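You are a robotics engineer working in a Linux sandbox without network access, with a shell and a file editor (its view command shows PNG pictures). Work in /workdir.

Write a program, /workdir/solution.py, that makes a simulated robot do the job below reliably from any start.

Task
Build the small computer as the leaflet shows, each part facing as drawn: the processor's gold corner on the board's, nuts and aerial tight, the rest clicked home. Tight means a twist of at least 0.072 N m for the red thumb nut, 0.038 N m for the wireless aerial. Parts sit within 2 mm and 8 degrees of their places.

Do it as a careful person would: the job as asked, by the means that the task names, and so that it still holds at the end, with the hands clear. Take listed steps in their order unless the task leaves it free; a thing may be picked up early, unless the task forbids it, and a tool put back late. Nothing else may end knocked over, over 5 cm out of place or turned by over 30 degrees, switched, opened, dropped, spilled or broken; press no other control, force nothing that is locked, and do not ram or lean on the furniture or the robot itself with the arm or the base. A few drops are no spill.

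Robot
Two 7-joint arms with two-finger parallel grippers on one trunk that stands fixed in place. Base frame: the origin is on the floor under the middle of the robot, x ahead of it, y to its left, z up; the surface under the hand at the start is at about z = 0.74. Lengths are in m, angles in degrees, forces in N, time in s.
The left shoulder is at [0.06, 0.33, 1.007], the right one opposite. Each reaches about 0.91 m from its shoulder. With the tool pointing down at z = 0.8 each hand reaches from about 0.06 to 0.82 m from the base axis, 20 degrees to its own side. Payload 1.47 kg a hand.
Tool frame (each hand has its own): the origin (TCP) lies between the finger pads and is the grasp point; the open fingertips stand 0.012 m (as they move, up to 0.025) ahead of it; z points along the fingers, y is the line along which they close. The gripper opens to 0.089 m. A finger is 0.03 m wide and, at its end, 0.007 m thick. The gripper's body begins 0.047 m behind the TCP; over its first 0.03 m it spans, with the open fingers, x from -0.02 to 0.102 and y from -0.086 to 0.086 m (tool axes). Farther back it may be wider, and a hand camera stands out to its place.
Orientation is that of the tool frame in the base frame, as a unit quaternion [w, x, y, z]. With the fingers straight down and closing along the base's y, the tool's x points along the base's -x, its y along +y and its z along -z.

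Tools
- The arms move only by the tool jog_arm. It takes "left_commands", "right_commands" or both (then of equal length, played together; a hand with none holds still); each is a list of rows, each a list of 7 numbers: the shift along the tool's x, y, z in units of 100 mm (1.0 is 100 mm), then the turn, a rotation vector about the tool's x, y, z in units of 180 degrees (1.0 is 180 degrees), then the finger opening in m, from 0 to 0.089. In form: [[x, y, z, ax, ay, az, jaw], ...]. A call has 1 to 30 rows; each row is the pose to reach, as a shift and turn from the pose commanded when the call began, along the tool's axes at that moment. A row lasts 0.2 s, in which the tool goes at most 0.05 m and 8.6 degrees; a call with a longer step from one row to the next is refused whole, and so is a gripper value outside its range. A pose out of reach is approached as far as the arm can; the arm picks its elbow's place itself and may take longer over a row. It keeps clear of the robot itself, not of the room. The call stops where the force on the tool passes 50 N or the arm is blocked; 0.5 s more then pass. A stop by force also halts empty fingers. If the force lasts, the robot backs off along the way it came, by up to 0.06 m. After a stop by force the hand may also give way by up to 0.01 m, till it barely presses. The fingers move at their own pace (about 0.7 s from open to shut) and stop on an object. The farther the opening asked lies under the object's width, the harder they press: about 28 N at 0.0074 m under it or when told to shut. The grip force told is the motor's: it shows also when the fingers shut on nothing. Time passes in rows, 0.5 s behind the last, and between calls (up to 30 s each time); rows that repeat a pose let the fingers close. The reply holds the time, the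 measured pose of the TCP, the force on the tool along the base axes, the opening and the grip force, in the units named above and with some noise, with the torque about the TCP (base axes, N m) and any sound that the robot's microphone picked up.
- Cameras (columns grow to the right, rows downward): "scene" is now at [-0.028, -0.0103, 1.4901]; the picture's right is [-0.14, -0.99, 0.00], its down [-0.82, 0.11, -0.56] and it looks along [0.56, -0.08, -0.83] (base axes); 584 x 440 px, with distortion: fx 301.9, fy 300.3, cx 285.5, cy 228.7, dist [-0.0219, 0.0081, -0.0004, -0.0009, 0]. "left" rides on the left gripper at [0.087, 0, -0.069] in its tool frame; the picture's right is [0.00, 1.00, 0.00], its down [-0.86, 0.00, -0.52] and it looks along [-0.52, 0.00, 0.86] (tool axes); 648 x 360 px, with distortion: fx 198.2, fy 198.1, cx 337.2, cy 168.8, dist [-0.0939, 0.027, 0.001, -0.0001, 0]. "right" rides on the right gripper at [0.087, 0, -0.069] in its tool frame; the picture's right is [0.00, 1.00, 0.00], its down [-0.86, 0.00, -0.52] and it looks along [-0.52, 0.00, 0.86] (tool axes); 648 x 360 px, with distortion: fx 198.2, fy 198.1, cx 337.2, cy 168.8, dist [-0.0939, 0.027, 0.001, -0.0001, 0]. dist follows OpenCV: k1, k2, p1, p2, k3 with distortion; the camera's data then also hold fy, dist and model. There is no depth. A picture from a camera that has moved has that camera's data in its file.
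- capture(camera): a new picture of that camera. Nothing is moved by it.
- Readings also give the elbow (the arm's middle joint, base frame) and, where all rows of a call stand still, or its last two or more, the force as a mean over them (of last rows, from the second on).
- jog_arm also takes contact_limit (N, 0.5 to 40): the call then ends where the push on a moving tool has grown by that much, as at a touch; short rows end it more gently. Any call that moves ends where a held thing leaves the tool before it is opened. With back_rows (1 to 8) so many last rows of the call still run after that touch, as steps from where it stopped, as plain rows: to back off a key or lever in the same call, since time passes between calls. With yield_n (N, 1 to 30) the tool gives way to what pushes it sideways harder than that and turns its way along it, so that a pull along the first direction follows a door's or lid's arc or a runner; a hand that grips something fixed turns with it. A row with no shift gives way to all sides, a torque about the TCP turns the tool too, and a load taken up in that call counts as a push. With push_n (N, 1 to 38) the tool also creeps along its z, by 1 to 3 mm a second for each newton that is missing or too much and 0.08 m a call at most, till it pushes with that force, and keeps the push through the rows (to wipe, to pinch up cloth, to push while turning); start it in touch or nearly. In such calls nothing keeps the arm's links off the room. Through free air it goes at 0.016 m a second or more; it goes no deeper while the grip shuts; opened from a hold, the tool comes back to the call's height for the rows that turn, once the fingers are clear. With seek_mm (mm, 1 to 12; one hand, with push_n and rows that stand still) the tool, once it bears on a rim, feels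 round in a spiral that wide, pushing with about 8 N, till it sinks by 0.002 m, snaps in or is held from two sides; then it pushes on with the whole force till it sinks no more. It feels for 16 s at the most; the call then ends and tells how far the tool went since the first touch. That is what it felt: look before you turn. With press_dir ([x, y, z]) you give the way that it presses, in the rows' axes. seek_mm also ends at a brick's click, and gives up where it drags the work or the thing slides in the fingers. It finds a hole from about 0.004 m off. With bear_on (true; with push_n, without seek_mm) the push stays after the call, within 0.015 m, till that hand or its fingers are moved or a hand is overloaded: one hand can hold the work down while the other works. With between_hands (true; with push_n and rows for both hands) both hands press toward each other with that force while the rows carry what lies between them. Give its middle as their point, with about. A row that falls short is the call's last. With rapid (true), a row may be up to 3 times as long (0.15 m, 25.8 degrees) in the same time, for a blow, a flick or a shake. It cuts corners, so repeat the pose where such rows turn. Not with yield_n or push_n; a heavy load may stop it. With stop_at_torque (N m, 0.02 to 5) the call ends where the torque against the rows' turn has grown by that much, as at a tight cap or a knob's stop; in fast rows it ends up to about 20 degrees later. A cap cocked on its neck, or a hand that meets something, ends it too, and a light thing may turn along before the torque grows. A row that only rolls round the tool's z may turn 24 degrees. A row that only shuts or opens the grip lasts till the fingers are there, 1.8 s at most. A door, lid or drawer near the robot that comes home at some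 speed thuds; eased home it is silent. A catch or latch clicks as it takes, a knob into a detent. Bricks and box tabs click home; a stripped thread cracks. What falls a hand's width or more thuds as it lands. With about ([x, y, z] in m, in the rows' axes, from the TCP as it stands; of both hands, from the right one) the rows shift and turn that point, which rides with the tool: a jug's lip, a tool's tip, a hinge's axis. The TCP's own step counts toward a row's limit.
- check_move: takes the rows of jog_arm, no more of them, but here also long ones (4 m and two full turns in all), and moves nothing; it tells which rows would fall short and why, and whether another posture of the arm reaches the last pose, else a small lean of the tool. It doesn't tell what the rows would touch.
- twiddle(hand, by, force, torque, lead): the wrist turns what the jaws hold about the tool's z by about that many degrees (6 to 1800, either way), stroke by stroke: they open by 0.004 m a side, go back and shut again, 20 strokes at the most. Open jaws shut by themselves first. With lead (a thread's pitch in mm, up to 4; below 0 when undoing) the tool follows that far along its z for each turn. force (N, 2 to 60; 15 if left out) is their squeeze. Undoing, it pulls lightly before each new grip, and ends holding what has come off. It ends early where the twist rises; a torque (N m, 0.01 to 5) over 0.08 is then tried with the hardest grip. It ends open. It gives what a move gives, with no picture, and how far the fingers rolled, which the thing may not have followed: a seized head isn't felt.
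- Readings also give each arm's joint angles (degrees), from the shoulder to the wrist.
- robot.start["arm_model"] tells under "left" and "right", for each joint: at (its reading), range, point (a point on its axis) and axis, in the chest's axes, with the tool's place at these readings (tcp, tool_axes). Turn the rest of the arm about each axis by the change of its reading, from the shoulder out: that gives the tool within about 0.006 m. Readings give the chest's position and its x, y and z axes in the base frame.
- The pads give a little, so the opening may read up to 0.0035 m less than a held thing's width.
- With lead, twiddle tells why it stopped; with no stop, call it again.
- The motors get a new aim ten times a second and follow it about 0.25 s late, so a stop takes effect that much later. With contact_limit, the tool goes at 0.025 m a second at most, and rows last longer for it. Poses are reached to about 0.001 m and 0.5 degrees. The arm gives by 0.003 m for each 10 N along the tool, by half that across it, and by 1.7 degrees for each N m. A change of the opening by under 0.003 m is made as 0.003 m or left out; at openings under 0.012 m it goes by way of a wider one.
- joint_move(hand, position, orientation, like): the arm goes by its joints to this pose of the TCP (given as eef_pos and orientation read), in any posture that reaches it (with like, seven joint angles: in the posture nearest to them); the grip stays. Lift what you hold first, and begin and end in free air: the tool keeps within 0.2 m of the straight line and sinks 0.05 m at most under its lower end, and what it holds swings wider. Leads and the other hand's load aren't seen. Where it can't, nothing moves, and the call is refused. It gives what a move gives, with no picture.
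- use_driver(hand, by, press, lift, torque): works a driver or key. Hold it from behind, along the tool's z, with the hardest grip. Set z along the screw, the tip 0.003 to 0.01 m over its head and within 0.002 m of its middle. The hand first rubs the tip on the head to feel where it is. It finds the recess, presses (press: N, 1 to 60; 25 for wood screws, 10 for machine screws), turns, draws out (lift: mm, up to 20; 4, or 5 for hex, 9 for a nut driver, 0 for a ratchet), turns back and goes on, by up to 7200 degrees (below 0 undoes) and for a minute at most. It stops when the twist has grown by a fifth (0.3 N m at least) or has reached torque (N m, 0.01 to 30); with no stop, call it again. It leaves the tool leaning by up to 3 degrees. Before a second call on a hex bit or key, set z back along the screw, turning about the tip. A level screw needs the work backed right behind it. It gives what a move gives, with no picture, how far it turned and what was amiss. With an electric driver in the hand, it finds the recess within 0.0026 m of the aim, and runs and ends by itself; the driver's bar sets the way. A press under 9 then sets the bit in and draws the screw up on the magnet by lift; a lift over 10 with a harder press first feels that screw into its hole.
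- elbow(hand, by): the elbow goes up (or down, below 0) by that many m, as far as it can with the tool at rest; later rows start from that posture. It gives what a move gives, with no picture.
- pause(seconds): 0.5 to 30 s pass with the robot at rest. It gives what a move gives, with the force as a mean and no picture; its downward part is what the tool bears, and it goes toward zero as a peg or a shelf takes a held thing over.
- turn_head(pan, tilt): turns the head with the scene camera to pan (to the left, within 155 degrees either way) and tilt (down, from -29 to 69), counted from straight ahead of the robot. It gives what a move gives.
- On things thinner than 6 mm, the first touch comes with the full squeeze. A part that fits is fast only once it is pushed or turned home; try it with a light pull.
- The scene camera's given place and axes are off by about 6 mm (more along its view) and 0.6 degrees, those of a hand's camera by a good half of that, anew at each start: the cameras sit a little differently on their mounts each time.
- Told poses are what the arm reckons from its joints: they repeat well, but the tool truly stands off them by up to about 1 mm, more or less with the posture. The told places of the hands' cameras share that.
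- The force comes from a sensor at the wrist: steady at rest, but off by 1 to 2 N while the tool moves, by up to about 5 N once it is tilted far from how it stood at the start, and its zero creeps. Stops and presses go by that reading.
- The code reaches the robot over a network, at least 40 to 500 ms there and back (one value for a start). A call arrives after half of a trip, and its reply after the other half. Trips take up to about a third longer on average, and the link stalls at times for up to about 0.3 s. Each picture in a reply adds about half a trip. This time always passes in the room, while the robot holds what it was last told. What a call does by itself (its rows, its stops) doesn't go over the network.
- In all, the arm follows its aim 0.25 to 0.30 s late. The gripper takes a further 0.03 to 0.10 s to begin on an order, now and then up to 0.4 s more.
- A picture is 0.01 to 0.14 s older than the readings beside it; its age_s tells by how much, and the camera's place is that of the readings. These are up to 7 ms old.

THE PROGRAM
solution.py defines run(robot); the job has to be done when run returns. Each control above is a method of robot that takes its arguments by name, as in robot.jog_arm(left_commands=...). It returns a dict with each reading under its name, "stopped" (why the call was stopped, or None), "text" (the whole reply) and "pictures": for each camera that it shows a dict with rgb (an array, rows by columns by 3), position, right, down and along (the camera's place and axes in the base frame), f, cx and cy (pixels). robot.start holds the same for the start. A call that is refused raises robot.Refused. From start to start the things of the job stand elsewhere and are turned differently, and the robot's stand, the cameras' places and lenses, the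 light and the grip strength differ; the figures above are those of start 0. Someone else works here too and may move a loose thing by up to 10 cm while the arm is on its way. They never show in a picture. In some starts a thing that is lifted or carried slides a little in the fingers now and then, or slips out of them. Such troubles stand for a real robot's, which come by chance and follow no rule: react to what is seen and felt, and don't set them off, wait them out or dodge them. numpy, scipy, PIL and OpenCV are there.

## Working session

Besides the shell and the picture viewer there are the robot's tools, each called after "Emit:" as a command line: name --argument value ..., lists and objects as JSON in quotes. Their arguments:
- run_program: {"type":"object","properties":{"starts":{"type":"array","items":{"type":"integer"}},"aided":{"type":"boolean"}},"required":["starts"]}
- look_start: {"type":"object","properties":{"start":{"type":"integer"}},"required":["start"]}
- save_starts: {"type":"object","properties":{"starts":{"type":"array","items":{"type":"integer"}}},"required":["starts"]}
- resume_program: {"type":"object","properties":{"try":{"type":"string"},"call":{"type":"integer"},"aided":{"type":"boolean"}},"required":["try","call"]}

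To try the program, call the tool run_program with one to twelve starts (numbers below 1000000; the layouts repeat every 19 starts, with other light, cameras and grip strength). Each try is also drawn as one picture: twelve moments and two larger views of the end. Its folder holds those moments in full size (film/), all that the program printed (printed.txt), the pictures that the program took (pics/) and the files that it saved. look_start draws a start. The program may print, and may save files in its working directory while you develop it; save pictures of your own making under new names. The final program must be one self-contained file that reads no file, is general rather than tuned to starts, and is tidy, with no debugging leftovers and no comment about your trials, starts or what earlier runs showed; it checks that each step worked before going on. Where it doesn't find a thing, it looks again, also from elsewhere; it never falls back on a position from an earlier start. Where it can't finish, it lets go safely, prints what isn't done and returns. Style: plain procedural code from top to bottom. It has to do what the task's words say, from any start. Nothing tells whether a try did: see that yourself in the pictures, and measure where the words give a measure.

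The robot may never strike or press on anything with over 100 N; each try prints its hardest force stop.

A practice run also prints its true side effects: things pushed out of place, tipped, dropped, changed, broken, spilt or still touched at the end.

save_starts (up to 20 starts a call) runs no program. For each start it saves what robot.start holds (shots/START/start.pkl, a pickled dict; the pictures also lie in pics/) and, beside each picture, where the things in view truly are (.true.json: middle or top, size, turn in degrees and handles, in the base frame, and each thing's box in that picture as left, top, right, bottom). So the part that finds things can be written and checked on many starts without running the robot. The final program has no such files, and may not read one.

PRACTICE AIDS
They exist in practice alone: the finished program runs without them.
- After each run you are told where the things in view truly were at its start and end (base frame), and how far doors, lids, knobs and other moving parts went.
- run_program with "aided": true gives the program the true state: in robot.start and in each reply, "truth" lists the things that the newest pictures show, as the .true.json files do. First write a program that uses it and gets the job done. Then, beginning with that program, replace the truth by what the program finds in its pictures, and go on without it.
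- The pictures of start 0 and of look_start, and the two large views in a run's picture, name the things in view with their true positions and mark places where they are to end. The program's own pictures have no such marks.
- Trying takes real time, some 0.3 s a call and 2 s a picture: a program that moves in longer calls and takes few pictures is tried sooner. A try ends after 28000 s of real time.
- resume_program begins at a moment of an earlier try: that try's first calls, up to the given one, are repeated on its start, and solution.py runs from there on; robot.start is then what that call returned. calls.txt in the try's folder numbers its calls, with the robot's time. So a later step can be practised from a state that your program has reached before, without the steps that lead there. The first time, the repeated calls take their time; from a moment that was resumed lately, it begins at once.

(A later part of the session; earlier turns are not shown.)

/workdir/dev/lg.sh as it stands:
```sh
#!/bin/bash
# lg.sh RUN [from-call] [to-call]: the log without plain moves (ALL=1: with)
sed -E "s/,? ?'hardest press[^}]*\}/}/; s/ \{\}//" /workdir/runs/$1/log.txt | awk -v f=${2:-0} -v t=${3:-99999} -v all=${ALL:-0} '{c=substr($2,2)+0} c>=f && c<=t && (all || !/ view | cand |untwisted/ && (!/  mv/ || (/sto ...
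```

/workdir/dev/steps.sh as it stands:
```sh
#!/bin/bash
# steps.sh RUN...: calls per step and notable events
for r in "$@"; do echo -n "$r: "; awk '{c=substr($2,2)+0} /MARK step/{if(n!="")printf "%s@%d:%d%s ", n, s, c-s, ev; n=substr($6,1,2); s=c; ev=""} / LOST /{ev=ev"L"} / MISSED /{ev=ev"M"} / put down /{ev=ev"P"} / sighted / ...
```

Emit:
run_program --starts '[48,49,50,51,52,53,54,55,56,57,64]'

```text
start 48: the program ran to its end; ended at 1792 s after 601 calls; force stops 1, the hardest at 50 N; side effects: none; picture: runs/035_start48/film.png
truly, at the start (base frame, m): open computer frame middle [0.477, -0.023, 0.757], turned -91.0 degrees; blue mainboard middle [0.532, 0.23, 0.781], turned -90.0 degrees; new processor middle [0.372, -0.205, 0.756], turned -90.0 degrees; black spacer middle [0.532, 0.328, 0.747], turned -156.0 degrees; black spacer middle [0.505, 0.371, 0.747], turned 61.0 degrees; black spacer middle [0.393, 0.374, 0.747], turned 153.0 degrees; black spacer middle [0.626, 0.045, 0.747], turned 92.0 degrees; red thumb nut middle [0.346, -0.012, 0.746], turned -31.0 degrees; red thumb nut middle [0.68, 0.236, 0.746], turned -144.0 degrees; red thumb nut middle [0.338, 0.183, 0.746], turned -110.0 degrees; red thumb nut middle [0.323, 0.069, 0.746], turned -121.0 degrees; short memory module middle [0.463, -0.235, 0.761], turned -90.0 degrees; short memory module middle [0.509, -0.235, 0.761], turned -90.0 degrees; finned heat sink middle [0.364, -0.28, 0.757], turned 7.0 degrees; small cooling fan middle [0.346, -0.414, 0.747], turned -17.0 degrees; yellow power module middle [0.575, -0.215, 0.764], turned -90.0 degrees
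truly, at the end (base frame, m): open computer frame middle [0.474, -0.022, 0.757], turned -93.0 degrees; blue mainboard middle [0.475, -0.002, 0.782], turned -93.0 degrees; black spacer middle [0.556, 0.071, 0.759], turned -49.0 degrees; black spacer middle [0.401, 0.078, 0.759], turned -102.0 degrees; red thumb nut middle [0.395, -0.076, 0.774], turned 1.0 degrees; red thumb nut middle [0.402, 0.078, 0.774], turned -102.0 degrees; red thumb nut middle [0.556, 0.071, 0.774], turned -16.0 degrees; red thumb nut middle [0.549, -0.083, 0.774], turned -92.0 degrees; short memory module middle [0.435, 0.0, 0.785], turned -93.0 degrees; short memory module middle [0.411, 0.001, 0.785], turned -93.0 degrees; finned heat sink middle [0.489, -0.003, 0.794], turned -93.0 degrees; small cooling fan middle [0.489, -0.003, 0.814], turned -93.0 degrees; yellow power module middle [0.472, -0.066, 0.789], turned -93.0 degrees; red graphics card middle [0.481, 0.056, 0.805], turned -93.0 degrees; slim system drive middle [0.43, -0.122, 0.805], turned -93.0 degrees; wireless aerial middle [0.54, -0.129, 0.816], turned 28.0 degrees
The computer is built.

start 49: the program ran to its end; ended at 2118 s after 814 calls; force stops 0; side effects: none; picture: runs/035_start49/film.png
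truly, at the start (base frame, m): open computer frame middle [0.379, -0.045, 0.757], turned -172.0 degrees; blue mainboard middle [0.432, 0.23, 0.781], turned -90.0 degrees; new processor middle [0.272, -0.205, 0.756], turned -90.0 degrees; black spacer middle [0.241, 0.17, 0.747], turned -30.0 degrees; black spacer middle [0.317, 0.231, 0.747], turned -77.0 degrees; black spacer middle [0.26, 0.248, 0.747], turned -98.0 degrees; black spacer middle [0.301, 0.339, 0.747], turned -101.0 degrees; red thumb nut middle [0.303, 0.128, 0.746], turned -156.0 degrees; red thumb nut middle [0.354, 0.391, 0.746], turned 121.0 degrees; red thumb nut middle [0.435, 0.115, 0.746], turned 172.0 degrees; red thumb nut middle [0.223, 0.123, 0.746], turned -111.0 degrees; short memory module middle [0.363, -0.235, 0.761], turned -90.0 degrees; short memory module middle [0.409, -0.235, 0.761], turned -90.0 degrees; finned heat sink middle [0.28, -0.311, 0.757], turned 4.0 degrees; small cooling fan middle [0.338, -0.473, 0.747], turned -44.0 degrees; yellow power module middle [0.475, -0.215, 0.764], turned -90.0 degrees
truly, at the end (base frame, m): open computer frame middle [0.377, -0.043, 0.757], turned -172.0 degrees; blue mainboard middle [0.397, -0.04, 0.782], turned -172.0 degrees; black spacer middle [0.31, 0.025, 0.759], turned -162.0 degrees; black spacer middle [0.331, -0.127, 0.759], turned -148.0 degrees; black spacer middle [0.484, -0.107, 0.759], turned -129.0 degrees; black spacer middle [0.463, 0.046, 0.759], turned -74.0 degrees; red thumb nut middle [0.463, 0.046, 0.774], turned -63.0 degrees; red thumb nut middle [0.331, -0.127, 0.774], turned 144.0 degrees; red thumb nut middle [0.31, 0.025, 0.774], turned -133.0 degrees; red thumb nut middle [0.483, -0.107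, 0.774], turned -115.0 degrees; short memory module middle [0.392, 0.0, 0.785], turned -172.0 degrees; short memory module middle [0.388, 0.023, 0.785], turned -172.0 degrees; finned heat sink middle [0.399, -0.054, 0.794], turned 8.0 degrees; small cooling fan middle [0.399, -0.054, 0.814], turned -172.0 degrees; yellow power module middle [0.333, -0.049, 0.79], turned -172.0 degrees; red graphics card middle [0.456, -0.036, 0.805], turned -172.0 degrees
The computer is built.

start 50: the program ran to its end; ended at 1752 s after 629 calls; force stops 0; side effects: none; picture: runs/035_start50/film.png
truly, at the start (base frame, m): open computer frame middle [0.431, -0.013, 0.757], turned -84.0 degrees; blue mainboard middle [0.482, 0.23, 0.781], turned -90.0 degrees; new processor middle [0.322, -0.205, 0.756], turned -90.0 degrees; black spacer middle [0.286, -0.081, 0.747], turned 102.0 degrees; black spacer middle [0.595, 0.05, 0.747], turned 0.0 degrees; black spacer middle [0.28, 0.104, 0.747], turned 169.0 degrees; black spacer middle [0.266, 0.324, 0.747], turned 8.0 degrees; red thumb nut middle [0.424, 0.352, 0.746], turned -167.0 degrees; red thumb nut middle [0.265, 0.176, 0.746], turned -45.0 degrees; red thumb nut middle [0.293, 0.263, 0.746], turned -20.0 degrees; short memory module middle [0.413, -0.235, 0.761], turned -90.0 degrees; short memory module middle [0.459, -0.235, 0.761], turned -90.0 degrees; finned heat sink middle [0.361, -0.452, 0.757], turned 95.0 degrees; small cooling fan middle [0.283, -0.427, 0.747], turned 68.0 degrees; yellow power module middle [0.525, -0.215, 0.764], turned -90.0 degrees; red graphics card middle [0.47, -0.442, 0.749], turned -154.0 degrees
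truly, at the end (base frame, m): open computer frame middle [0.431, -0.013, 0.757], turned -84.0 degrees; blue mainboard middle [0.429, 0.008, 0.782], turned -84.0 degrees; black spacer middle [0.496, 0.092, 0.759], turned -116.0 degrees; black spacer middle [0.343, 0.075, 0.759], turned 106.0 degrees; red thumb nut middle [0.497, 0.092, 0.774], turned -95.0 degrees; red thumb nut middle [0.344, 0.075, 0.774], turned -115.0 degrees; red thumb nut middle [0.361, -0.078, 0.774], turned -59.0 degrees; red thumb nut middle [0.514, -0.061, 0.774], turned 23.0 degrees; short memory module middle [0.389, 0.003, 0.785], turned -84.0 degrees; short memory module middle [0.366, 0.001, 0.785], turned -84.0 degrees; finned heat sink middle [0.443, 0.009, 0.794], turned 96.0 degrees; small cooling fan middle [0.443, 0.009, 0.814], turned -84.0 degrees; yellow power module middle [0.436, -0.056, 0.79], turned -84.0 degrees; red graphics card middle [0.426, 0.067, 0.805], turned -84.0 degrees; slim system drive middle [0.402, -0.119, 0.805], turned -84.0 degrees; wireless aerial middle [0.512, -0.109, 0.816], turned -8.0 degrees
The computer is built.

start 51: the program ran to its end; ended at 2340 s after 972 calls; force stops 0; side effects: wj pc drive on the floor; picture: runs/035_start51/film.png
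truly, at the start (base frame, m): open computer frame middle [0.504, 0.023, 0.757], turned 28.0 degrees; blue mainboard middle [0.532, 0.28, 0.781], turned -90.0 degrees; new processor middle [0.372, -0.155, 0.756], turned -90.0 degrees; black spacer middle [0.311, 0.305, 0.747], turned 50.0 degrees; black spacer middle [0.313, 0.144, 0.747], turned -157.0 degrees; black spacer middle [0.399, 0.286, 0.747], turned -44.0 degrees; black spacer middle [0.318, 0.216, 0.747], turned 152.0 degrees; red thumb nut middle [0.322, 0.253, 0.746], turned -103.0 degrees; red thumb nut middle [0.384, 0.344, 0.746], turned 178.0 degrees; red thumb nut middle [0.361, 0.248, 0.746], turned 60.0 degrees; red thumb nut middle [0.414, 0.2, 0.746], turned -14.0 degrees; short memory module middle [0.463, -0.185, 0.761], turned -90.0 degrees; short memory module middle [0.509, -0.185, 0.761], turned -90.0 degrees; finned heat sink middle [0.361, -0.275, 0.757], turned -41.0 degrees; small cooling fan middle [0.512, -0.423, 0.747], turned 50.0 degrees; yellow power module middle [0.575, -0.165, 0.764], turned -90.0 degrees
truly, at the end (base frame, m): open computer frame middle [0.501, 0.024, 0.757], turned 28.0 degrees; blue mainboard middle [0.484, 0.014, 0.782], turned 28.0 degrees; black spacer middle [0.452, -0.09, 0.759], turned -91.0 degrees; black spacer middle [0.588, -0.018, 0.759], turned 127.0 degrees; red thumb nut middle [0.38, 0.046, 0.774], turned -52.0 degrees; red thumb nut middle [0.588, -0.018, 0.774], turned -155.0 degrees; red thumb nut middle [0.516, 0.118, 0.774], turned 127.0 degrees; red thumb nut middle [0.452, -0.09, 0.774], turned 45.0 degrees; short memory module middle [0.502, -0.021, 0.785], turned 28.0 degrees; short memory module middle [0.514, -0.043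, 0.785], turned 28.0 degrees; finned heat sink middle [0.477, 0.026, 0.794], turned 28.0 degrees; small cooling fan middle [0.477, 0.026, 0.814], turned 28.0 degrees; yellow power module middle [0.54, 0.044, 0.79], turned 28.0 degrees; red graphics card middle [0.43, -0.01, 0.805], turned 27.0 degrees; wireless aerial middle [0.56, 0.134, 0.816], turned -10.0 degrees
Not done: drive

start 52: the program crashed; ended at 157 s after 113 calls; force stops 0; side effects: none; picture: runs/035_start52/film.png
truly, at the start (base frame, m): open computer frame middle [0.42, -0.029, 0.757], turned -91.0 degrees; blue mainboard middle [0.482, 0.23, 0.781], turned -90.0 degrees; new processor middle [0.322, -0.205, 0.756], turned -90.0 degrees; black spacer middle [0.595, 0.067, 0.747], turned 9.0 degrees; black spacer middle [0.246, 0.052, 0.747], turned 68.0 degrees; black spacer middle [0.337, 0.226, 0.747], turned 36.0 degrees; black spacer middle [0.339, 0.148, 0.747], turned -85.0 degrees; red thumb nut middle [0.263, -0.064, 0.746], turned -26.0 degrees; red thumb nut middle [0.325, 0.179, 0.746], turned 81.0 degrees; red thumb nut middle [0.528, 0.133, 0.746], turned 124.0 degrees; red thumb nut middle [0.304, 0.121, 0.746], turned 89.0 degrees; short memory module middle [0.413, -0.235, 0.761], turned -90.0 degrees; short memory module middle [0.459, -0.235, 0.761], turned -90.0 degrees; finned heat sink middle [0.29, -0.296, 0.757], turned -93.0 degrees; small cooling fan middle [0.348, -0.469, 0.747], turned -60.0 degrees; yellow power module middle [0.525, -0.215, 0.764], turned -90.0 degrees
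truly, at the end (base frame, m): open computer frame middle [0.42, -0.029, 0.757], turned -91.0 degrees; blue mainboard middle [0.482, 0.23, 0.781], turned -90.0 degrees; new processor middle [0.322, -0.205, 0.756], turned -90.0 degrees; black spacer middle [0.344, 0.068, 0.759], turned 139.0 degrees; black spacer middle [0.338, -0.076, 0.759], turned 1.0 degrees; black spacer middle [0.337, 0.226, 0.747], turned 36.0 degrees; black spacer middle [0.339, 0.148, 0.747], turned -85.0 degrees; red thumb nut middle [0.263, -0.064, 0.746], turned -26.0 degrees; red thumb nut middle [0.325, 0.179, 0.746], turned 81.0 degrees; red thumb nut middle [0.528, 0.133, 0.746], turned 124.0 degrees; red thumb nut middle [0.304, 0.121, 0.746], turned 89.0 degrees; short memory module middle [0.413, -0.235, 0.761], turned -90.0 degrees; short memory module middle [0.459, -0.235, 0.761], turned -90.0 degrees; finned heat sink middle [0.29, -0.296, 0.757], turned -93.0 degrees; small cooling fan middle [0.348, -0.469, 0.747], turned -60.0 degrees; yellow power module middle [0.525, -0.215, 0.764], turned -90.0 degrees
Traceback (most recent call last):
  File "solution.py", line 2078, in run
    while steps and (skip_step(job, len(STEPS) - len(steps), steps[0][0]) or do_step(job, *steps[0])):  # DEV
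                                                                             ~~~~~~~^^^^^^^^^^^^^^^^
  File "solution.py", line 2058, in do_step
    if not find_part(job, name):
           ~~~~~~~~~^^^^^^^^^^^
  File "solution.py", line 2021, in find_part
    job["just found"] = name if name not in job["poses"] and look_again(job, name) else None
                                                             ~~~~~~~~~~^^^^^^^^^^^
  File "solution.py", line 1382, in look_again
    found.append(look_closely(job, name, place))
                 ~~~~~~~~~~~~^^^^^^^^^^^^^^^^^^
  File "solution.py", line 1333, in look_closely
    merit, pose = sightings(job, name, views_round(job, place, height), place, (25, 50, 100))[0]
                                       ~~~~~~~~~~~^^^^^^^^^^^^^^^^^^^^
  File "solution.py", line 1158, in views_round
    return [view_from(job, hand, pointing(point, yaw)) for yaw in (yaws[::-1] if backward else yaws)]
            ~~~~~~~~~^^^^^^^^^^^^^^^^^^^^^^^^^^^^^^^^^
  File "solution.py", line 1145, in view_from
    travel(job, hand, tool)
    ~~~~~~^^^^^^^^^^^^^^^^^
  File "solution.py", line 1101, in travel
    arrived = move(hand, goal, step=15, rest=1, contact_limit=8)
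  File "solution.py", line 971, in move
    stopped = play(hand, path + path[-1:] * rest, **options)
  File "solution.py", line 955, in play
    reply = hand["robot"].jog_arm(**rows_for(hand, part), **options)
  File "solution.py", line 210, in f
    r = getattr(s.r, n)(**k); LOG["t"] = r.get("time", LOG["t"]); LOG["truth"] = r.get("truth")
Refused: row 1 steps farther than a row can; nothing moved

start 53: the program ran to its end; ended at 2268 s after 893 calls; force stops 0; side effects: none; picture: runs/035_start53/film.png
truly, at the start (base frame, m): open computer frame middle [0.344, 0.015, 0.757], turned -179.0 degrees; blue mainboard middle [0.432, 0.23, 0.781], turned -90.0 degrees; new processor middle [0.272, -0.205, 0.756], turned -90.0 degrees; black spacer middle [0.58, 0.097, 0.747], turned 35.0 degrees; black spacer middle [0.315, 0.268, 0.747], turned -117.0 degrees; black spacer middle [0.27, 0.199, 0.747], turned -169.0 degrees; black spacer middle [0.237, 0.32, 0.747], turned -130.0 degrees; red thumb nut middle [0.523, -0.008, 0.746], turned -57.0 degrees; red thumb nut middle [0.309, 0.417, 0.746], turned 92.0 degrees; red thumb nut middle [0.237, 0.244, 0.746], turned 94.0 degrees; red thumb nut middle [0.259, 0.388, 0.746], turned -91.0 degrees; short memory module middle [0.363, -0.235, 0.761], turned -90.0 degrees; short memory module middle [0.409, -0.235, 0.761], turned -90.0 degrees; finned heat sink middle [0.532, -0.108, 0.757], turned -74.0 degrees; yellow power module middle [0.475, -0.215, 0.764], turned -90.0 degrees; red graphics card middle [0.539, -0.353, 0.75], turned 45.0 degrees
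truly, at the end (base frame, m): open computer frame middle [0.344, 0.015, 0.757], turned -178.0 degrees; blue mainboard middle [0.364, 0.016, 0.782], turned -178.0 degrees; black spacer middle [0.444, -0.058, 0.759], turned 76.0 degrees; black spacer middle [0.29, -0.063, 0.759], turned -136.0 degrees; black spacer middle [0.284, 0.09, 0.759], turned -148.0 degrees; black spacer middle [0.439, 0.095, 0.759], turned -167.0 degrees; red thumb nut middle [0.29, -0.064, 0.774], turned 73.0 degrees; red thumb nut middle [0.444, -0.058, 0.774], turned 110.0 degrees; red thumb nut middle [0.285, 0.09, 0.774], turned 169.0 degrees; red thumb nut middle [0.438, 0.096, 0.774], turned -58.0 degrees; short memory module middle [0.363, 0.056, 0.785], turned -178.0 degrees; short memory module middle [0.362, 0.08, 0.785], turned -178.0 degrees; finned heat sink middle [0.365, 0.002, 0.794], turned 2.0 degrees; small cooling fan middle [0.365, 0.002, 0.814], turned -178.0 degrees; yellow power module middle [0.3, 0.014, 0.79], turned -178.0 degrees; red graphics card middle [0.423, 0.015, 0.805], turned -178.0 degrees
The computer is built.

start 54: the program ran to its end; ended at 1861 s after 596 calls; force stops 0; side effects: none; picture: runs/035_start54/film.png
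truly, at the start (base frame, m): open computer frame middle [0.489, -0.002, 0.757], turned -172.0 degrees; blue mainboard middle [0.482, 0.28, 0.781], turned -90.0 degrees; new processor middle [0.322, -0.155, 0.756], turned -90.0 degrees; black spacer middle [0.301, 0.053, 0.747], turned -167.0 degrees; black spacer middle [0.288, -0.092, 0.747], turned 49.0 degrees; black spacer middle [0.621, 0.181, 0.747], turned 139.0 degrees; black spacer middle [0.375, 0.427, 0.747], turned -105.0 degrees; red thumb nut middle [0.317, 0.244, 0.746], turned 31.0 degrees; red thumb nut middle [0.361, 0.235, 0.746], turned -114.0 degrees; red thumb nut middle [0.446, 0.159, 0.746], turned 136.0 degrees; red thumb nut middle [0.254, 0.132, 0.746], turned -91.0 degrees; short memory module middle [0.413, -0.185, 0.761], turned -90.0 degrees; short memory module middle [0.459, -0.185, 0.761], turned -90.0 degrees; finned heat sink middle [0.36, -0.233, 0.757], turned 82.0 degrees; small cooling fan middle [0.365, -0.358, 0.747], turned -170.0 degrees; yellow power module middle [0.525, -0.165, 0.764], turned -90.0 degrees
truly, at the end (base frame, m): open computer frame middle [0.488, -0.002, 0.757], turned -173.0 degrees; blue mainboard middle [0.507, 0.001, 0.782], turned -173.0 degrees; black spacer middle [0.593, -0.067, 0.759], turned 139.0 degrees; black spacer middle [0.422, 0.067, 0.759], turned -163.0 degrees; black spacer middle [0.441, -0.085, 0.759], turned 67.0 degrees; black spacer middle [0.574, 0.086, 0.759], turned -96.0 degrees; red thumb nut middle [0.593, -0.067, 0.774], turned -74.0 degrees; red thumb nut middle [0.422, 0.068, 0.774], turned -61.0 degrees; red thumb nut middle [0.575, 0.086, 0.774], turned -149.0 degrees; red thumb nut middle [0.44, -0.085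, 0.774], turned -16.0 degrees; short memory module middle [0.502, 0.041, 0.785], turned -173.0 degrees; short memory module middle [0.499, 0.064, 0.785], turned -173.0 degrees; finned heat sink middle [0.509, -0.013, 0.794], turned -173.0 degrees; small cooling fan middle [0.509, -0.013, 0.814], turned -173.0 degrees; yellow power module middle [0.443, -0.007, 0.79], turned -173.0 degrees; red graphics card middle [0.566, 0.004, 0.805], turned -173.0 degrees
The computer is built.

start 55: the program ran to its end; ended at 1764 s after 665 calls; force stops 0; side effects: none; picture: runs/035_start55/film.png
truly, at the start (base frame, m): open computer frame middle [0.407, 0.004, 0.757], turned -4.0 degrees; blue mainboard middle [0.432, 0.23, 0.781], turned -90.0 degrees; new processor middle [0.272, -0.205, 0.756], turned -90.0 degrees; black spacer middle [0.235, 0.071, 0.747], turned 45.0 degrees; black spacer middle [0.243, 0.119, 0.747], turned 74.0 degrees; black spacer middle [0.296, 0.397, 0.747], turned 136.0 degrees; black spacer middle [0.223, 0.208, 0.747], turned -117.0 degrees; red thumb nut middle [0.238, 0.0, 0.746], turned -146.0 degrees; red thumb nut middle [0.274, 0.176, 0.746], turned 84.0 degrees; red thumb nut middle [0.285, 0.337, 0.746], turned -88.0 degrees; red thumb nut middle [0.338, 0.35, 0.746], turned 67.0 degrees; short memory module middle [0.363, -0.235, 0.761], turned -90.0 degrees; short memory module middle [0.409, -0.235, 0.761], turned -90.0 degrees; finned heat sink middle [0.266, -0.386, 0.757], turned 58.0 degrees; small cooling fan middle [0.394, -0.474, 0.747], turned 91.0 degrees; yellow power module middle [0.475, -0.215, 0.764], turned -90.0 degrees
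truly, at the end (base frame, m): open computer frame middle [0.405, 0.009, 0.757], turned -4.0 degrees; blue mainboard middle [0.386, 0.01, 0.782], turned -4.0 degrees; black spacer middle [0.303, -0.062, 0.759], turned -19.0 degrees; black spacer middle [0.457, -0.073, 0.759], turned 68.0 degrees; black spacer middle [0.468, 0.081, 0.759], turned 123.0 degrees; black spacer middle [0.315, 0.093, 0.759], turned -83.0 degrees; red thumb nut middle [0.314, 0.093, 0.774], turned -111.0 degrees; red thumb nut middle [0.303, -0.061, 0.774], turned 127.0 degrees; red thumb nut middle [0.468, 0.081, 0.774], turned -16.0 degrees; red thumb nut middle [0.456, -0.072, 0.774], turned -114.0 degrees; short memory module middle [0.383, -0.03, 0.785], turned -4.0 degrees; short memory module middle [0.381, -0.054, 0.785], turned -4.0 degrees; finned heat sink middle [0.387, 0.024, 0.794], turned 176.0 degrees; small cooling fan middle [0.387, 0.024, 0.814], turned -4.0 degrees; yellow power module middle [0.45, 0.006, 0.79], turned -4.0 degrees; red graphics card middle [0.327, 0.018, 0.805], turned -4.0 degrees
The computer is built.

start 56: the program ran to its end; ended at 1711 s after 605 calls; force stops 0; side effects: none; picture: runs/035_start56/film.png
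truly, at the start (base frame, m): open computer frame middle [0.38, -0.006, 0.757], turned -85.0 degrees; blue mainboard middle [0.432, 0.23, 0.781], turned -90.0 degrees; new processor middle [0.272, -0.205, 0.756], turned -90.0 degrees; black spacer middle [0.226, 0.062, 0.747], turned 146.0 degrees; black spacer middle [0.24, 0.197, 0.747], turned 158.0 degrees; black spacer middle [0.531, 0.109, 0.747], turned 97.0 degrees; black spacer middle [0.589, 0.069, 0.747], turned 77.0 degrees; red thumb nut middle [0.395, 0.389, 0.746], turned 139.0 degrees; red thumb nut middle [0.585, 0.244, 0.746], turned 22.0 degrees; red thumb nut middle [0.205, 0.188, 0.746], turned -62.0 degrees; red thumb nut middle [0.231, 0.279, 0.746], turned 17.0 degrees; short memory module middle [0.363, -0.235, 0.761], turned -90.0 degrees; short memory module middle [0.409, -0.235, 0.761], turned -90.0 degrees; finned heat sink middle [0.381, -0.505, 0.757], turned 141.0 degrees; small cooling fan middle [0.247, -0.414, 0.747], turned -63.0 degrees; yellow power module middle [0.475, -0.215, 0.764], turned -90.0 degrees
truly, at the end (base frame, m): open computer frame middle [0.378, -0.007, 0.757], turned -86.0 degrees; blue mainboard middle [0.376, 0.012, 0.782], turned -86.0 degrees; black spacer middle [0.448, 0.095, 0.759], turned -120.0 degrees; black spacer middle [0.459, -0.059, 0.759], turned 112.0 degrees; black spacer middle [0.295, 0.085, 0.759], turned -155.0 degrees; red thumb nut middle [0.295, 0.084, 0.774], turned 149.0 degrees; red thumb nut middle [0.305, -0.069, 0.774], turned 43.0 degrees; red thumb nut middle [0.448, 0.095, 0.774], turned -6.0 degrees; red thumb nut middle [0.459, -0.059, 0.774], turned 43.0 degrees; short memory module middle [0.336, 0.01, 0.785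], turned -86.0 degrees; short memory module middle [0.312, 0.008, 0.785], turned -86.0 degrees; finned heat sink middle [0.39, 0.013, 0.794], turned -86.0 degrees; small cooling fan middle [0.39, 0.013, 0.814], turned -86.0 degrees; yellow power module middle [0.381, -0.052, 0.79], turned -86.0 degrees; red graphics card middle [0.376, 0.071, 0.805], turned -86.0 degrees; slim system drive middle [0.345, -0.112, 0.805], turned -86.0 degrees
The computer is built.

start 57: the program ran to its end; ended at 2155 s after 1224 calls; force stops 0; side effects: wj pc spacer1 on the floor; picture: runs/035_start57/film.png
truly, at the start (base frame, m): open computer frame middle [0.423, -0.074, 0.757], turned -99.0 degrees; blue mainboard middle [0.532, 0.18, 0.781], turned -90.0 degrees; new processor middle [0.372, -0.255, 0.756], turned -90.0 degrees; black spacer middle [0.381, 0.104, 0.747], turned 161.0 degrees; black spacer middle [0.689, 0.048, 0.747], turned 163.0 degrees; black spacer middle [0.479, 0.293, 0.747], turned -15.0 degrees; black spacer middle [0.366, 0.357, 0.747], turned 0.0 degrees; red thumb nut middle [0.348, 0.253, 0.746], turned -136.0 degrees; red thumb nut middle [0.522, 0.294, 0.746], turned -5.0 degrees; red thumb nut middle [0.601, 0.029, 0.746], turned -34.0 degrees; red thumb nut middle [0.42, 0.339, 0.746], turned -136.0 degrees; short memory module middle [0.463, -0.285, 0.761], turned -90.0 degrees; short memory module middle [0.509, -0.285, 0.761], turned -90.0 degrees; finned heat sink middle [0.391, -0.359, 0.757], turned -157.0 degrees; small cooling fan middle [0.373, -0.505, 0.747], turned -104.0 degrees; yellow power module middle [0.575, -0.265, 0.764], turned -90.0 degrees
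truly, at the end (base frame, m): open computer frame middle [0.423, -0.074, 0.757], turned -99.0 degrees; blue mainboard middle [0.571, 0.449, 0.756], turned 0.0 degrees; new processor middle [0.372, -0.255, 0.756], turned -90.0 degrees; black spacer middle [0.381, 0.104, 0.747], turned 161.0 degrees; black spacer middle [0.363, 0.034, 0.759], turned 165.0 degrees; black spacer middle [0.366, 0.357, 0.747], turned 0.0 degrees; red thumb nut middle [0.348, 0.253, 0.746], turned -136.0 degrees; red thumb nut middle [0.522, 0.294, 0.746], turned -5.0 degrees; red thumb nut middle [0.601, 0.029, 0.746], turned -34.0 degrees; red thumb nut middle [0.42, 0.339, 0.746], turned -136.0 degrees; short memory module middle [0.463, -0.285, 0.761], turned -90.0 degrees; short memory module middle [0.509, -0.285, 0.761], turned -90.0 degrees; finned heat sink middle [0.391, -0.359, 0.757], turned -157.0 degrees; small cooling fan middle [0.373, -0.505, 0.747], turned -104.0 degrees; yellow power module middle [0.575, -0.265, 0.764], turned -90.0 degrees; red graphics card middle [0.655, -0.145, 0.747], turned 87.0 degrees
Not done: spacer, spacer, spacer, board, nut, nut, nut, nut, processor, heat sink, fan, memory, memory, graphics card, power module, aerial, drive

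start 64: the program ran to its end; ended at 1838 s after 650 calls; force stops 0; side effects: none; picture: runs/035_start64/film.png
truly, at the start (base frame, m): open computer frame middle [0.504, 0.021, 0.757], turned 95.0 degrees; blue mainboard middle [0.482, 0.28, 0.781], turned -90.0 degrees; new processor middle [0.322, -0.155, 0.756], turned -90.0 degrees; black spacer middle [0.341, -0.088, 0.747], turned 39.0 degrees; black spacer middle [0.286, 0.214, 0.747], turned -92.0 degrees; black spacer middle [0.412, 0.408, 0.747], turned 11.0 degrees; black spacer middle [0.283, 0.252, 0.747], turned -31.0 degrees; red thumb nut middle [0.333, 0.001, 0.746], turned 125.0 degrees; red thumb nut middle [0.332, 0.223, 0.746], turned 173.0 degrees; red thumb nut middle [0.291, 0.356, 0.746], turned -63.0 degrees; red thumb nut middle [0.306, 0.151, 0.746], turned 96.0 degrees; short memory module middle [0.413, -0.185, 0.761], turned -90.0 degrees; short memory module middle [0.459, -0.185, 0.761], turned -90.0 degrees; finned heat sink middle [0.363, -0.338, 0.758], turned -1.0 degrees; small cooling fan middle [0.476, -0.466, 0.747], turned 98.0 degrees; yellow power module middle [0.525, -0.165, 0.764], turned -90.0 degrees
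truly, at the end (base frame, m): open computer frame middle [0.503, 0.02, 0.757], turned 94.0 degrees; blue mainboard middle [0.505, 0.0, 0.782], turned 94.0 degrees; black spacer middle [0.433, -0.082, 0.759], turned -6.0 degrees; black spacer middle [0.587, -0.071, 0.759], turned 124.0 degrees; black spacer middle [0.422, 0.071, 0.759], turned -175.0 degrees; black spacer middle [0.575, 0.082, 0.759], turned 41.0 degrees; red thumb nut middle [0.575, 0.082, 0.774], turned -118.0 degrees; red thumb nut middle [0.586, -0.071, 0.774], turned -105.0 degrees; red thumb nut middle [0.421, 0.071, 0.774], turned -37.0 degrees; red thumb nut middle [0.433, -0.083, 0.774], turned -178.0 degrees; short memory module middle [0.544, 0.003, 0.785], turned 94.0 degrees; short memory module middle [0.568, 0.005, 0.785], turned 94.0 degrees; finned heat sink middle [0.491, -0.001, 0.794], turned 94.0 degrees; small cooling fan middle [0.491, -0.001, 0.814], turned 94.0 degrees; yellow power module middle [0.5, 0.064, 0.79], turned 95.0 degrees; red graphics card middle [0.505, -0.059, 0.805], turned 94.0 degrees
The computer is built.
```

```bash
cd /workdir && cat src/e_motion.py
```

```text
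# ---------------------------------------------------------------- moving the arms

DOWN = turn(y=180)
WIDE_OPEN = 89.0
EASY_POSTURE = [-35, -37, 0, 134, 0, 83, -35]
GIVE = np.array([0.15, 0.15, 0.3])
MOUNT = shift(87, 0, -69) @ turn(y=-31.17) @ turn(z=90)
UPPER_ARM, FOREARM, WRIST_OFFSET, WRIST_BEHIND = 298, 351, 76, 247


def new_hand(robot, name):
    side = 1 if name == "left" else -1
    hand = {"robot": robot, "name": name, "side": side, "shoulder": np.array([60, 330 * side, 1007]),
            "table end": 600, "clicks": 0, "opening": WIDE_OPEN, "holds": None,
            "camera": {"mount": MOUNT, "error": np.eye(4), "gains": np.ones(3)}}
    note_readings(hand, robot.start)
    return hand


def note_readings(hand, reply):
    name = hand["name"]
    hand["pose"] = shift(*(1000 * np.array(reply[name + "_eef_pos"])))
    hand["pose"][:3, :3] = Rotation.from_quat(np.roll(reply[name + "_orientation"], -1)).as_matrix()
    hand["width"], hand["joints"] = 1000 * reply[name + "_width"], reply[name + "_joint angles"]
    hand["elbow"] = 1000 * np.array(reply[name + "_elbow"]) - hand["shoulder"]
    hand["force"] = np.array(reply[name + "_force"]) @ hand["pose"][:3, :3]
    hand["torque"] = np.array(reply[name + "_wrist_torque"]) @ hand["pose"][:3, :3]
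    hand["aim"] = hand["pose"] @ shift(*(-GIVE * hand["force"]))
    hand["clicks"] += any(sound in str(reply.get("heard")) for sound in ("snap", "click"))
    hand["reply"] = reply  # DEV


def pointing(position, yaw, lean=(0.0, 0.0)):
    """The tool pointing down, turned about the vertical and then leant about a level axis."""
    return shift(*position) @ turn(*lean) @ turn(z=yaw) @ DOWN


def arm_at(hand, pose):
    """At a tool pose with the elbow up: the wrist's distance from the shoulder, its roll, and how far ahead the elbow is."""
    back, elbow = apply(pose, [0, 0, -WRIST_BEHIND]) - hand["shoulder"], np.array([0, 0, UPPER_ARM])
    for _ in range(2):
        offset = square_to(elbow - back, pose[:3, 2])
        wrist = back + WRIST_OFFSET * offset
        stretch = length(wrist)
        along = np.clip((stretch ** 2 + UPPER_ARM ** 2 - FOREARM ** 2) / (2 * stretch), -UPPER_ARM, UPPER_ARM)
        elbow = along * wrist / stretch + np.sqrt(UPPER_ARM ** 2 - along ** 2) * square_to([0, 0, 1], wrist / stretch)
    return stretch, np.degrees(np.arctan2(-offset @ pose[:3, 1], -offset @ pose[:3, 0])), elbow[0]


def easiest_yaw(hand, position):
    """The yaw at which the wrist of a hand that points down is in the middle of its range."""
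    x, y = position[:2] - hand["shoulder"][:2]
    return np.degrees(np.arctan2(y, x)) + 180 * hand["side"]


def wrist_angles(hand, pose):
    """The yaw, within the wrist's range, and the lean of a tool pose."""
    lean = unit(np.cross([0, 0, -1], pose[:3, 2])) * (180 - tilt(pose))
    near = easiest_yaw(hand, apply(pose, [0, 0, -WRIST_BEHIND])) + arm_at(hand, pose)[1]
    return np.r_[near + wrap(heading(turn(*-lean) @ pose @ DOWN) - near), lean[:2]]


def line_to(hand, start, goal, step):
    """Poses for one row each along a straight line, slower at both ends."""
    begin, end = (np.r_[pose[:3, 3], wrist_angles(hand, pose)] for pose in (start, goal))
    way = end - begin
    count = int(np.ceil(max(length(way[:3]) / step, length(way[3:]) / 7.5, 0.1)))
    shares = [1.0] if count < 2 else np.r_[np.arange(0.5, count), count] / count
    line = [pointing(at[:3], at[3], at[4:]) for at in begin + np.outer(shares, way)]
    return [at for before, pose in zip([start, *line], line) for at in halved_if_long(before, pose)]


def halved_if_long(start, goal):
    way = to_six(inverse(start) @ goal)
    return [start @ from_six(way / 2), goal] if length(way[3:]) > 8 else [goal]


def rows_for(hand, path):
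    """Tool poses as the argument of a call. Rows count from the pose last aimed at, and turn on past half a turn."""
    steps = np.array([to_six(inverse(hand["aim"]) @ pose) / np.repeat([100, 180], 3) for pose in path])
    for before, step in zip(steps, steps[1:]):
        if length(step[3:] - before[3:]) > 1:
            step[3:] -= 2 * unit(step[3:])
    return {hand["name"] + "_commands": [[*step, hand["opening"] / 1000] for step in steps.tolist()]}


def reaches(hand, *goals):
    """Whether the arm, going through the goals from where it is, can reach the last."""
    path = []
    for start, goal in zip((hand["aim"], *goals), goals):
        line = line_to(hand, start, goal, 45)
        path += line[::-1 - len(line) * len(goals) // 28][::-1]
    try:
        reply = hand["robot"].check_move(**rows_for(hand, path))
    except hand["robot"].Refused:
        return False
    log("check", reply["text"]) if "every row" not in reply["text"] else 0  # DEV
    return f" {len(path)} (" not in reply.get(hand["name"] + " hand would fall short", "")


def play(hand, path, **options):
    """Runs tool poses as rows. Gives the reason why they were stopped, if any."""
    for row in range(0, len(path), 22):
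        part, before = path[row:row + 22], hand["pose"]
        reply = hand["robot"].jog_arm(**rows_for(hand, part), **options)
        note_readings(hand, reply)
        log_move(hand, part[-1], options, reply)  # DEV
        miss = to_six(inverse(hand["aim"]) @ part[-1])
        faith = 0.7 if length(to_six(inverse(before) @ hand["pose"])) > 2 else 1
        hand["aim"] = hand["aim"] @ from_six(faith * miss * (abs(miss) < np.repeat([1.5, 0.8], 3)))
        if reply["stopped"] or (length(miss) > 4 and not options):
            return reply["stopped"] or "fell short"
    return ""


def move(hand, *goals, step=45.0, rest=0, **options):
    """Moves through the goals in straight lines and stays for a number of rows. Tells whether nothing stopped it."""
    path = []
    for start, goal in zip((hand["aim"], *goals), goals):
        path += line_to(hand, start, goal, step)
    stopped = play(hand, path + path[-1:] * rest, **options)
    if "left the tool" in stopped:
        set_opening(hand, hand["opening"])
        if not hand["holds"] or is_gripping(hand):
            return move(hand, *goals, step=step, rest=rest, **options)
    return not stopped


def keep_elbow_up(hand):
    """Raises an elbow that has swung aside, for a wall with shelves stands close beside the robot."""
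    x, y = unit((apply(hand["pose"], [0, 0, -WRIST_BEHIND]) - hand["shoulder"])[:2])
    if not -100 < hand["side"] * hand["elbow"] @ [-y, x, 0] < 50:
        before = hand["pose"], hand["elbow"], hand["joints"]  # DEV
        with contextlib.suppress(hand["robot"].Refused):
            note_readings(hand, hand["robot"].elbow(hand=hand["name"], by=0.3))
        log("  elbow", hand["name"][0], to_six(inverse(before[0]) @ hand["pose"]), before[1] @ [-y, x, 0] // 1, hand["elbow"] @ [-y, x, 0] // 1, before[2], hand["joints"], hand["reply"]["stopped"])  # DEV


def cruise(hand, goal, step):
    """Moves a long way through free air in short legs, minding the elbow. Tells whether nothing stopped it."""
    line = line_to(hand, hand["aim"], goal, 15)
    for leg in np.array_split(line, 1 + len(line) // 14):
        if not move(hand, leg[-1], step=step):
            return False
        keep_elbow_up(hand)
    return True


def set_opening(hand, opening):
    hand["opening"] = float(np.clip(opening, 0, WIDE_OPEN))
    play(hand, [hand["aim"]] * 2)


def is_gripping(hand):
    return hand["width"] > hand["opening"] + 0.9


def push(hand, force):
    """Pushes along the tool for a second."""
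    play(hand, [hand["aim"] @ shift(*(GIVE * hand["force"])[:2])] * 5, push_n=force)


def relax(hand):
    """Gives way till the tool hardly presses on anything."""
    for _ in range(3):
        if length(hand["force"]) > 4:
            move(hand, hand["pose"], step=5, rest=1)


def take_view(hand):
    picture = hand["robot"].capture(camera=hand["name"])["pictures"][hand["name"]]
    log_view(hand, picture)  # DEV
    told = shift(*(1000 * np.array(picture["position"])))
    told[:3, :3] = Rotation.from_matrix(np.c_[picture["right"], picture["down"], picture["along"]]).as_matrix()
    return make_view({"picture": picture, "told": told, "reading": hand["pose"], "opening": hand["width"]},
                     hand["camera"])
```

```bash
cd /workdir && dev/steps.sh 035_start{48,49,50,51,52,53,54,55,56,57,64} | cut -c1-600; ALL=1 W=200 dev/lg.sh 035_start52 100 120 | tail -22
```

```text
035_start48: sp@79:19 sp@98:20 sp@118:20 sp@138:20 bo@158:22 nu@180:27 nu@207:26 nu@233:31 nu@264:34 pr@298:24 he@322:35fp fa@357:32 me@389:25 me@414:25 gr@439:63Hif po@502:29 ae@531:26 dr@557:44if
035_start49: sp@82:20 sp@102:19 sp@121:18 sp@139:20 bo@159:22 nu@181:25 nu@206:26 nu@232:35 nu@267:36 pr@303:138LsLsMsMs he@441:25 fa@466:55fif me@521:25 me@546:25 gr@571:138LsLsHifif po@709:27 ae@736:29 dr@765:49if
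035_start50: sp@81:19 sp@100:23 sp@123:24 sp@147:56Lsf bo@203:22 nu@225:27 nu@252:27 nu@279:34 nu@313:27 pr@340:23 he@363:27 fa@390:28 me@418:25 me@443:25 gr@468:62Hif po@530:29 ae@559:25 dr@584:45if
035_start51: sp@85:103LsPsf sp@188:66ssssf sp@254:19 sp@273:18 bo@291:22 nu@313:28 nu@341:30 nu@371:27 nu@398:26 pr@424:20 he@444:30 fa@474:26 me@500:25 me@525:169Lsssssssssssssssssssssf gr@694:61Hif po@755:28 ae@783:26 dr@809:163Lssssssssssssssssss
035_start52: sp@59:19 sp@78:34L
035_start53: sp@81:26 sp@107:18 sp@125:209LsssssPsPsMsssf sp@334:26 bo@360:22 nu@382:27 nu@409:33c nu@442:27 nu@469:33 pr@502:24 he@526:25 fa@551:122LssHPsf me@673:28 me@701:25 gr@726:65Hif po@791:26 ae@817:30 dr@847:46if
035_start54: sp@79:22 sp@101:19 sp@120:20 sp@140:25 bo@165:26 nu@191:25 nu@216:24 nu@240:27 nu@267:34 pr@301:24 he@325:26 fa@351:32cf me@383:25 me@408:25 gr@433:65Hif po@498:28 ae@526:25 dr@551:45if
035_start55: sp@78:17 sp@95:18 sp@113:22 sp@135:24 bo@159:26 nu@185:26 nu@211:34 nu@245:30 nu@275:76sss pr@351:19 he@370:31 fa@401:29 me@430:24 me@454:25 gr@479:81MsHif po@560:30 ae@590:26 dr@616:49if
035_start56: sp@82:18 sp@100:19 sp@119:19 sp@138:18 bo@156:22 nu@178:28 nu@206:27 nu@233:35c nu@268:28 pr@296:20 he@316:54Lsf fa@370:32 me@402:24 me@426:24 gr@450:58Hif po@508:27 ae@535:25 dr@560:45if
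035_start57: sp@78:19 sp@97:1127LsPLssssssssssssssssssPsssssssssssssssssssssssssMsssssssssssssssssssssMssssssssssssssssssssssssssssssMssssssssssssssssssMsssssssssssssssssssssssssssMssssssssssssssssssM
035_start64: sp@80:29 sp@109:25 sp@134:25ff sp@159:17 bo@176:23 nu@199:28 nu@227:27 nu@254:29 nu@283:34 pr@317:19 he@336:67Psf fa@403:31 me@434:25 me@459:25 gr@484:64Hif po@548:28 ae@576:26 dr@602:48if
c100 mv r [400.2 -375.3 1004.9] err [-80.6 -65.2 24.2 -0.1 0.1 50.6] F [0.2 -0.0 -0.5] w 88.7 
c101 mv r [371.2 -178.7 901.2] err [0.2 0.5 0.7 -0.1 0.4 0.2] F [0.1 0.0 -0.4] w 88.7 
c102 elbow r [0.0 -0.1 0.3 0.1 -0.1 0.] -262.0 -273.0 [131.5, -111.0, -56.8, 138.8, -79.1, 127.7, -174.1] [128.4, -106.7, -59.1, 139.1, -77.3, 122.9, -175.2] None
c103 mv r [341.8 -86. 821.9] err [0.0 0.6 -0.3 -0.2 0.0 0.1] F [0.4 0.1 -0.4] w 88.7 
c104 elbow r [-0.1 0.0 -0.2 0.0 -0.0 -0.] -287.0 -274.0 [135.5, -97.4, -77.3, 140.2, -84.8, 103.9, -170.3] [130.4, -69.9, -83.1, 141.4, -71.9, 78.6, -174.6] None
c105 mv r [341.8 -86. 820.] err [-0.1 -0.2 -0.7 -0.0 -0.0 -0.3] F [0.2 0.0 -0.3] w 88.7 {contact_limit: 8} 
c106 view 22 right
c107 mv r [341.9 -86. 821.9] err [-0.0 -0.0 0.0 -0.0 -0.0 -0.2] F [0.1 0.0 -0.5] w 88.7 
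c108 mv r [341.8 -86. 821.9] err [0.2 -0.2 -0.0 0.1 -0.2 85.2] F [0.3 0.1 -0.4] w 88.7 
c109 mv r [341.8 -86. 820.] err [0.2 -0.0 -1.7 -0.0 -0.2 84.7] F [0.3 0.2 -0.3] w 88.7 {contact_limit: 8} 
c110 view 23 right
c111 mv r [341.8 -86. 821.8] err [0.2 0.0 0.1 0.0 -0.1 91.0] F [0.2 0.2 -0.4] w 88.7 
c112 mv r [341.8 -86. 820.2] err [0.0 0.2 -1.5 0.1 -0.1 156.5] F [0.2 0. -0.4] w 88.7 {contact_limit: 8} 
```

```bash
cd /workdir && ALL=1 W=200 dev/lg.sh 035_start52 78 101; grep -A22 "^c108 " runs/035_start52/texts.txt | tail -8;  dev/lg.sh 035_start52 0 60 | grep -c elbow
```

```text
c78 view 20 left
c78 group frame [0.0 -0.0 0.2 -0.0 0.0 0.1] e0.92
c78 seated spacer 1 [-0.2 0.2 -0.3 -0.0 -0.2 0.] e0.8 c0.93
c78 MARK step 1 spacer
c78 plan spacer 2 left cost 0.6 13 23.0 [135. 0. 0.] [0. -0. 27.1] fitting
c79 mv r [401.1 -375.3 1004.5] err [-82.0 -65.0 24.6 -0.0 0.1 51.1] F [0.2 0.1 -0.2] w 88.7 
c81 mv l [343.8 68.1 824.7] err [-0.0 -0.1 0.2 -0.0 0.0 -0.0] F [0.0 -0.1 -0.] w 20.7 
c82 mv l [292.1 59.8 824.7] err [-0.3 -0.1 0.1 -0.0 -0.0 -0.1] F [-0.1 -0.2 0.2] w 23.5 
c83 mv l [245.9 52.4 824.7] err [0.0 0.4 -0.1 -0.0 0.2 0.0] F [0. 0. 0.] w 23.5 
c84 mv l [245.9 52.4 800.7] err [-0.0 0.2 -0.4 -0.0 0.2 -0.0] F [0.2 0.0 0.] w 23.5 {contact_limit: 8} 
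c85 view 21 left
c85 fit spacer 2 [-0.3 0.2 -0.0 0. 0. -0.] e0.7 c0.98
c86 mv l [245.5 52.7 767.1] err [0.4 -0.2 0.0 -0.2 -0.2 -0.0] F [-0.2 -0.0 -0.1] w 23.5 {contact_limit: 5} 
c87 mv l [245.7 52.6 767.] err [0.3 -0.1 -0.0 -0.2 -0.0 -0.0] F [-0.2 -0.0 -0.1] w 11.9 
c87 closed spacer 2 11.9 13 [-0.4 0.2 -0.0 0.2 0.2 0.0] [-0.2 -0.0 -0.1]
c88 mv l [245.7 52.6 797.] err [-0.2 -0.2 -0.3 -0.1 -0.1 -0.0] F [-0.0 -0.0 0.4] w 11.9 
c89 mv l [245.7 52.7 827.1] err [-0.0 0.6 -0.5 -0.1 0.0 -0.0] F [-0.1 -0.1 0.1] w 11.9 
c90 mv l [341.8 -86.5 827.1] err [0.1 -0.1 -0.0 -0.2 -0.2 0.1] F [-0.0 0.3 0.2] w 0.0 {stopped: in row 11 (left hand): the held thing left the tool}
c91 mv l [341.9 -86.6 827.1] err [0.0 0.1 -0.0 -0.1 -0.1 -0.1] F [-0.0 0.2 0.1] w 0.0 
c91 LOST spacer 2
c92 mv l [341.9 -86.6 834.1] err [-0.0 0.2 -0.4 -0.1 -0.1 -0.1] F [-0.1 0.1 0.3] w 0.0 
c93 mv l [356.7 58.6 884.4] err [0.3 -0.8 -0.3 -0.2 -0.1 0.2] F [0.0 -0.2 -0.] w 88.7 
c94 mv l [372.3 210.6 936.9] err [0.1 0.4 -0.4 0.3 -0.0 -0.0] F [0. 0. 0.3] w 88.7 
c95 mv l [386.5 348.7 984.6] err [0.3 0.3 -1.2 -0.1 0.0 0.0] F [-0.1 -0.0 0.1] w 88.7 
c96 elbow l [0.1 0.0 0. 0.0 -0.1 0.1] 53.0 53.0 [18.1, -30.4, -18.2, 140.6, -9.6, 68.9, -21.0] [18.1, -30.4, -18.2, 140.6, -9.7, 68.9, -21.1] None
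c97 mv l [400. 480. 1030.] err [-0.3 0.2 -0.1 -0.1 0.1 -0.2] F [-0.2 -0.1 0.4] w 88.7 
c98 elbow l [0.3 0.2 -0.1 0.1 0. 0.] 57.0 21.0 [7.2, -23.6, -26.1, 127.1, -10.5, 74.5, -13.8] [-11.7, -21.3, -10.3, 127.3, -3.8, 73.6, -20.0] None
c99 mv l [400. 480. 1030.] err [0. 0.4 -0.5 0. 0.2 -0.2] F [-0. 0.1 0.1] w 88.7 {contact_limit: 8} 
c100 mv r [400.2 -375.3 1004.9] err [-80.6 -65.2 24.2 -0.1 0.1 50.6] F [0.2 -0.0 -0.5] w 88.7 
c101 mv r [371.2 -178.7 901.2] err [0.2 0.5 0.7 -0.1 0.4 0.2] F [0.1 0.0 -0.4] w 88.7 
right_joint angles: [135.1, -96.9, -77.5, 140.3, -84.7, 103.1, -175.3]
right_elbow: [0.303, -0.4999, 0.9831]
right hand out of reach, approached as far as the arm can: row 2 (row 2: joint 7 at its end (1 is at the shoulder); short by 0.0 m and 7.0 degrees)
right joints allow a turn about the tool's z of: [350.0, 0.0]
chest position: [-0.0001, -0.0, 1.0071]
chest axes: [[1.0, 0.0, 0.0], [0.0, 1.0, 0.0], [0.0, 0.0, 1.0]]
head pan, tilt: [-8.0, 59.2]
c109 jog_arm time: 154.5
1
```

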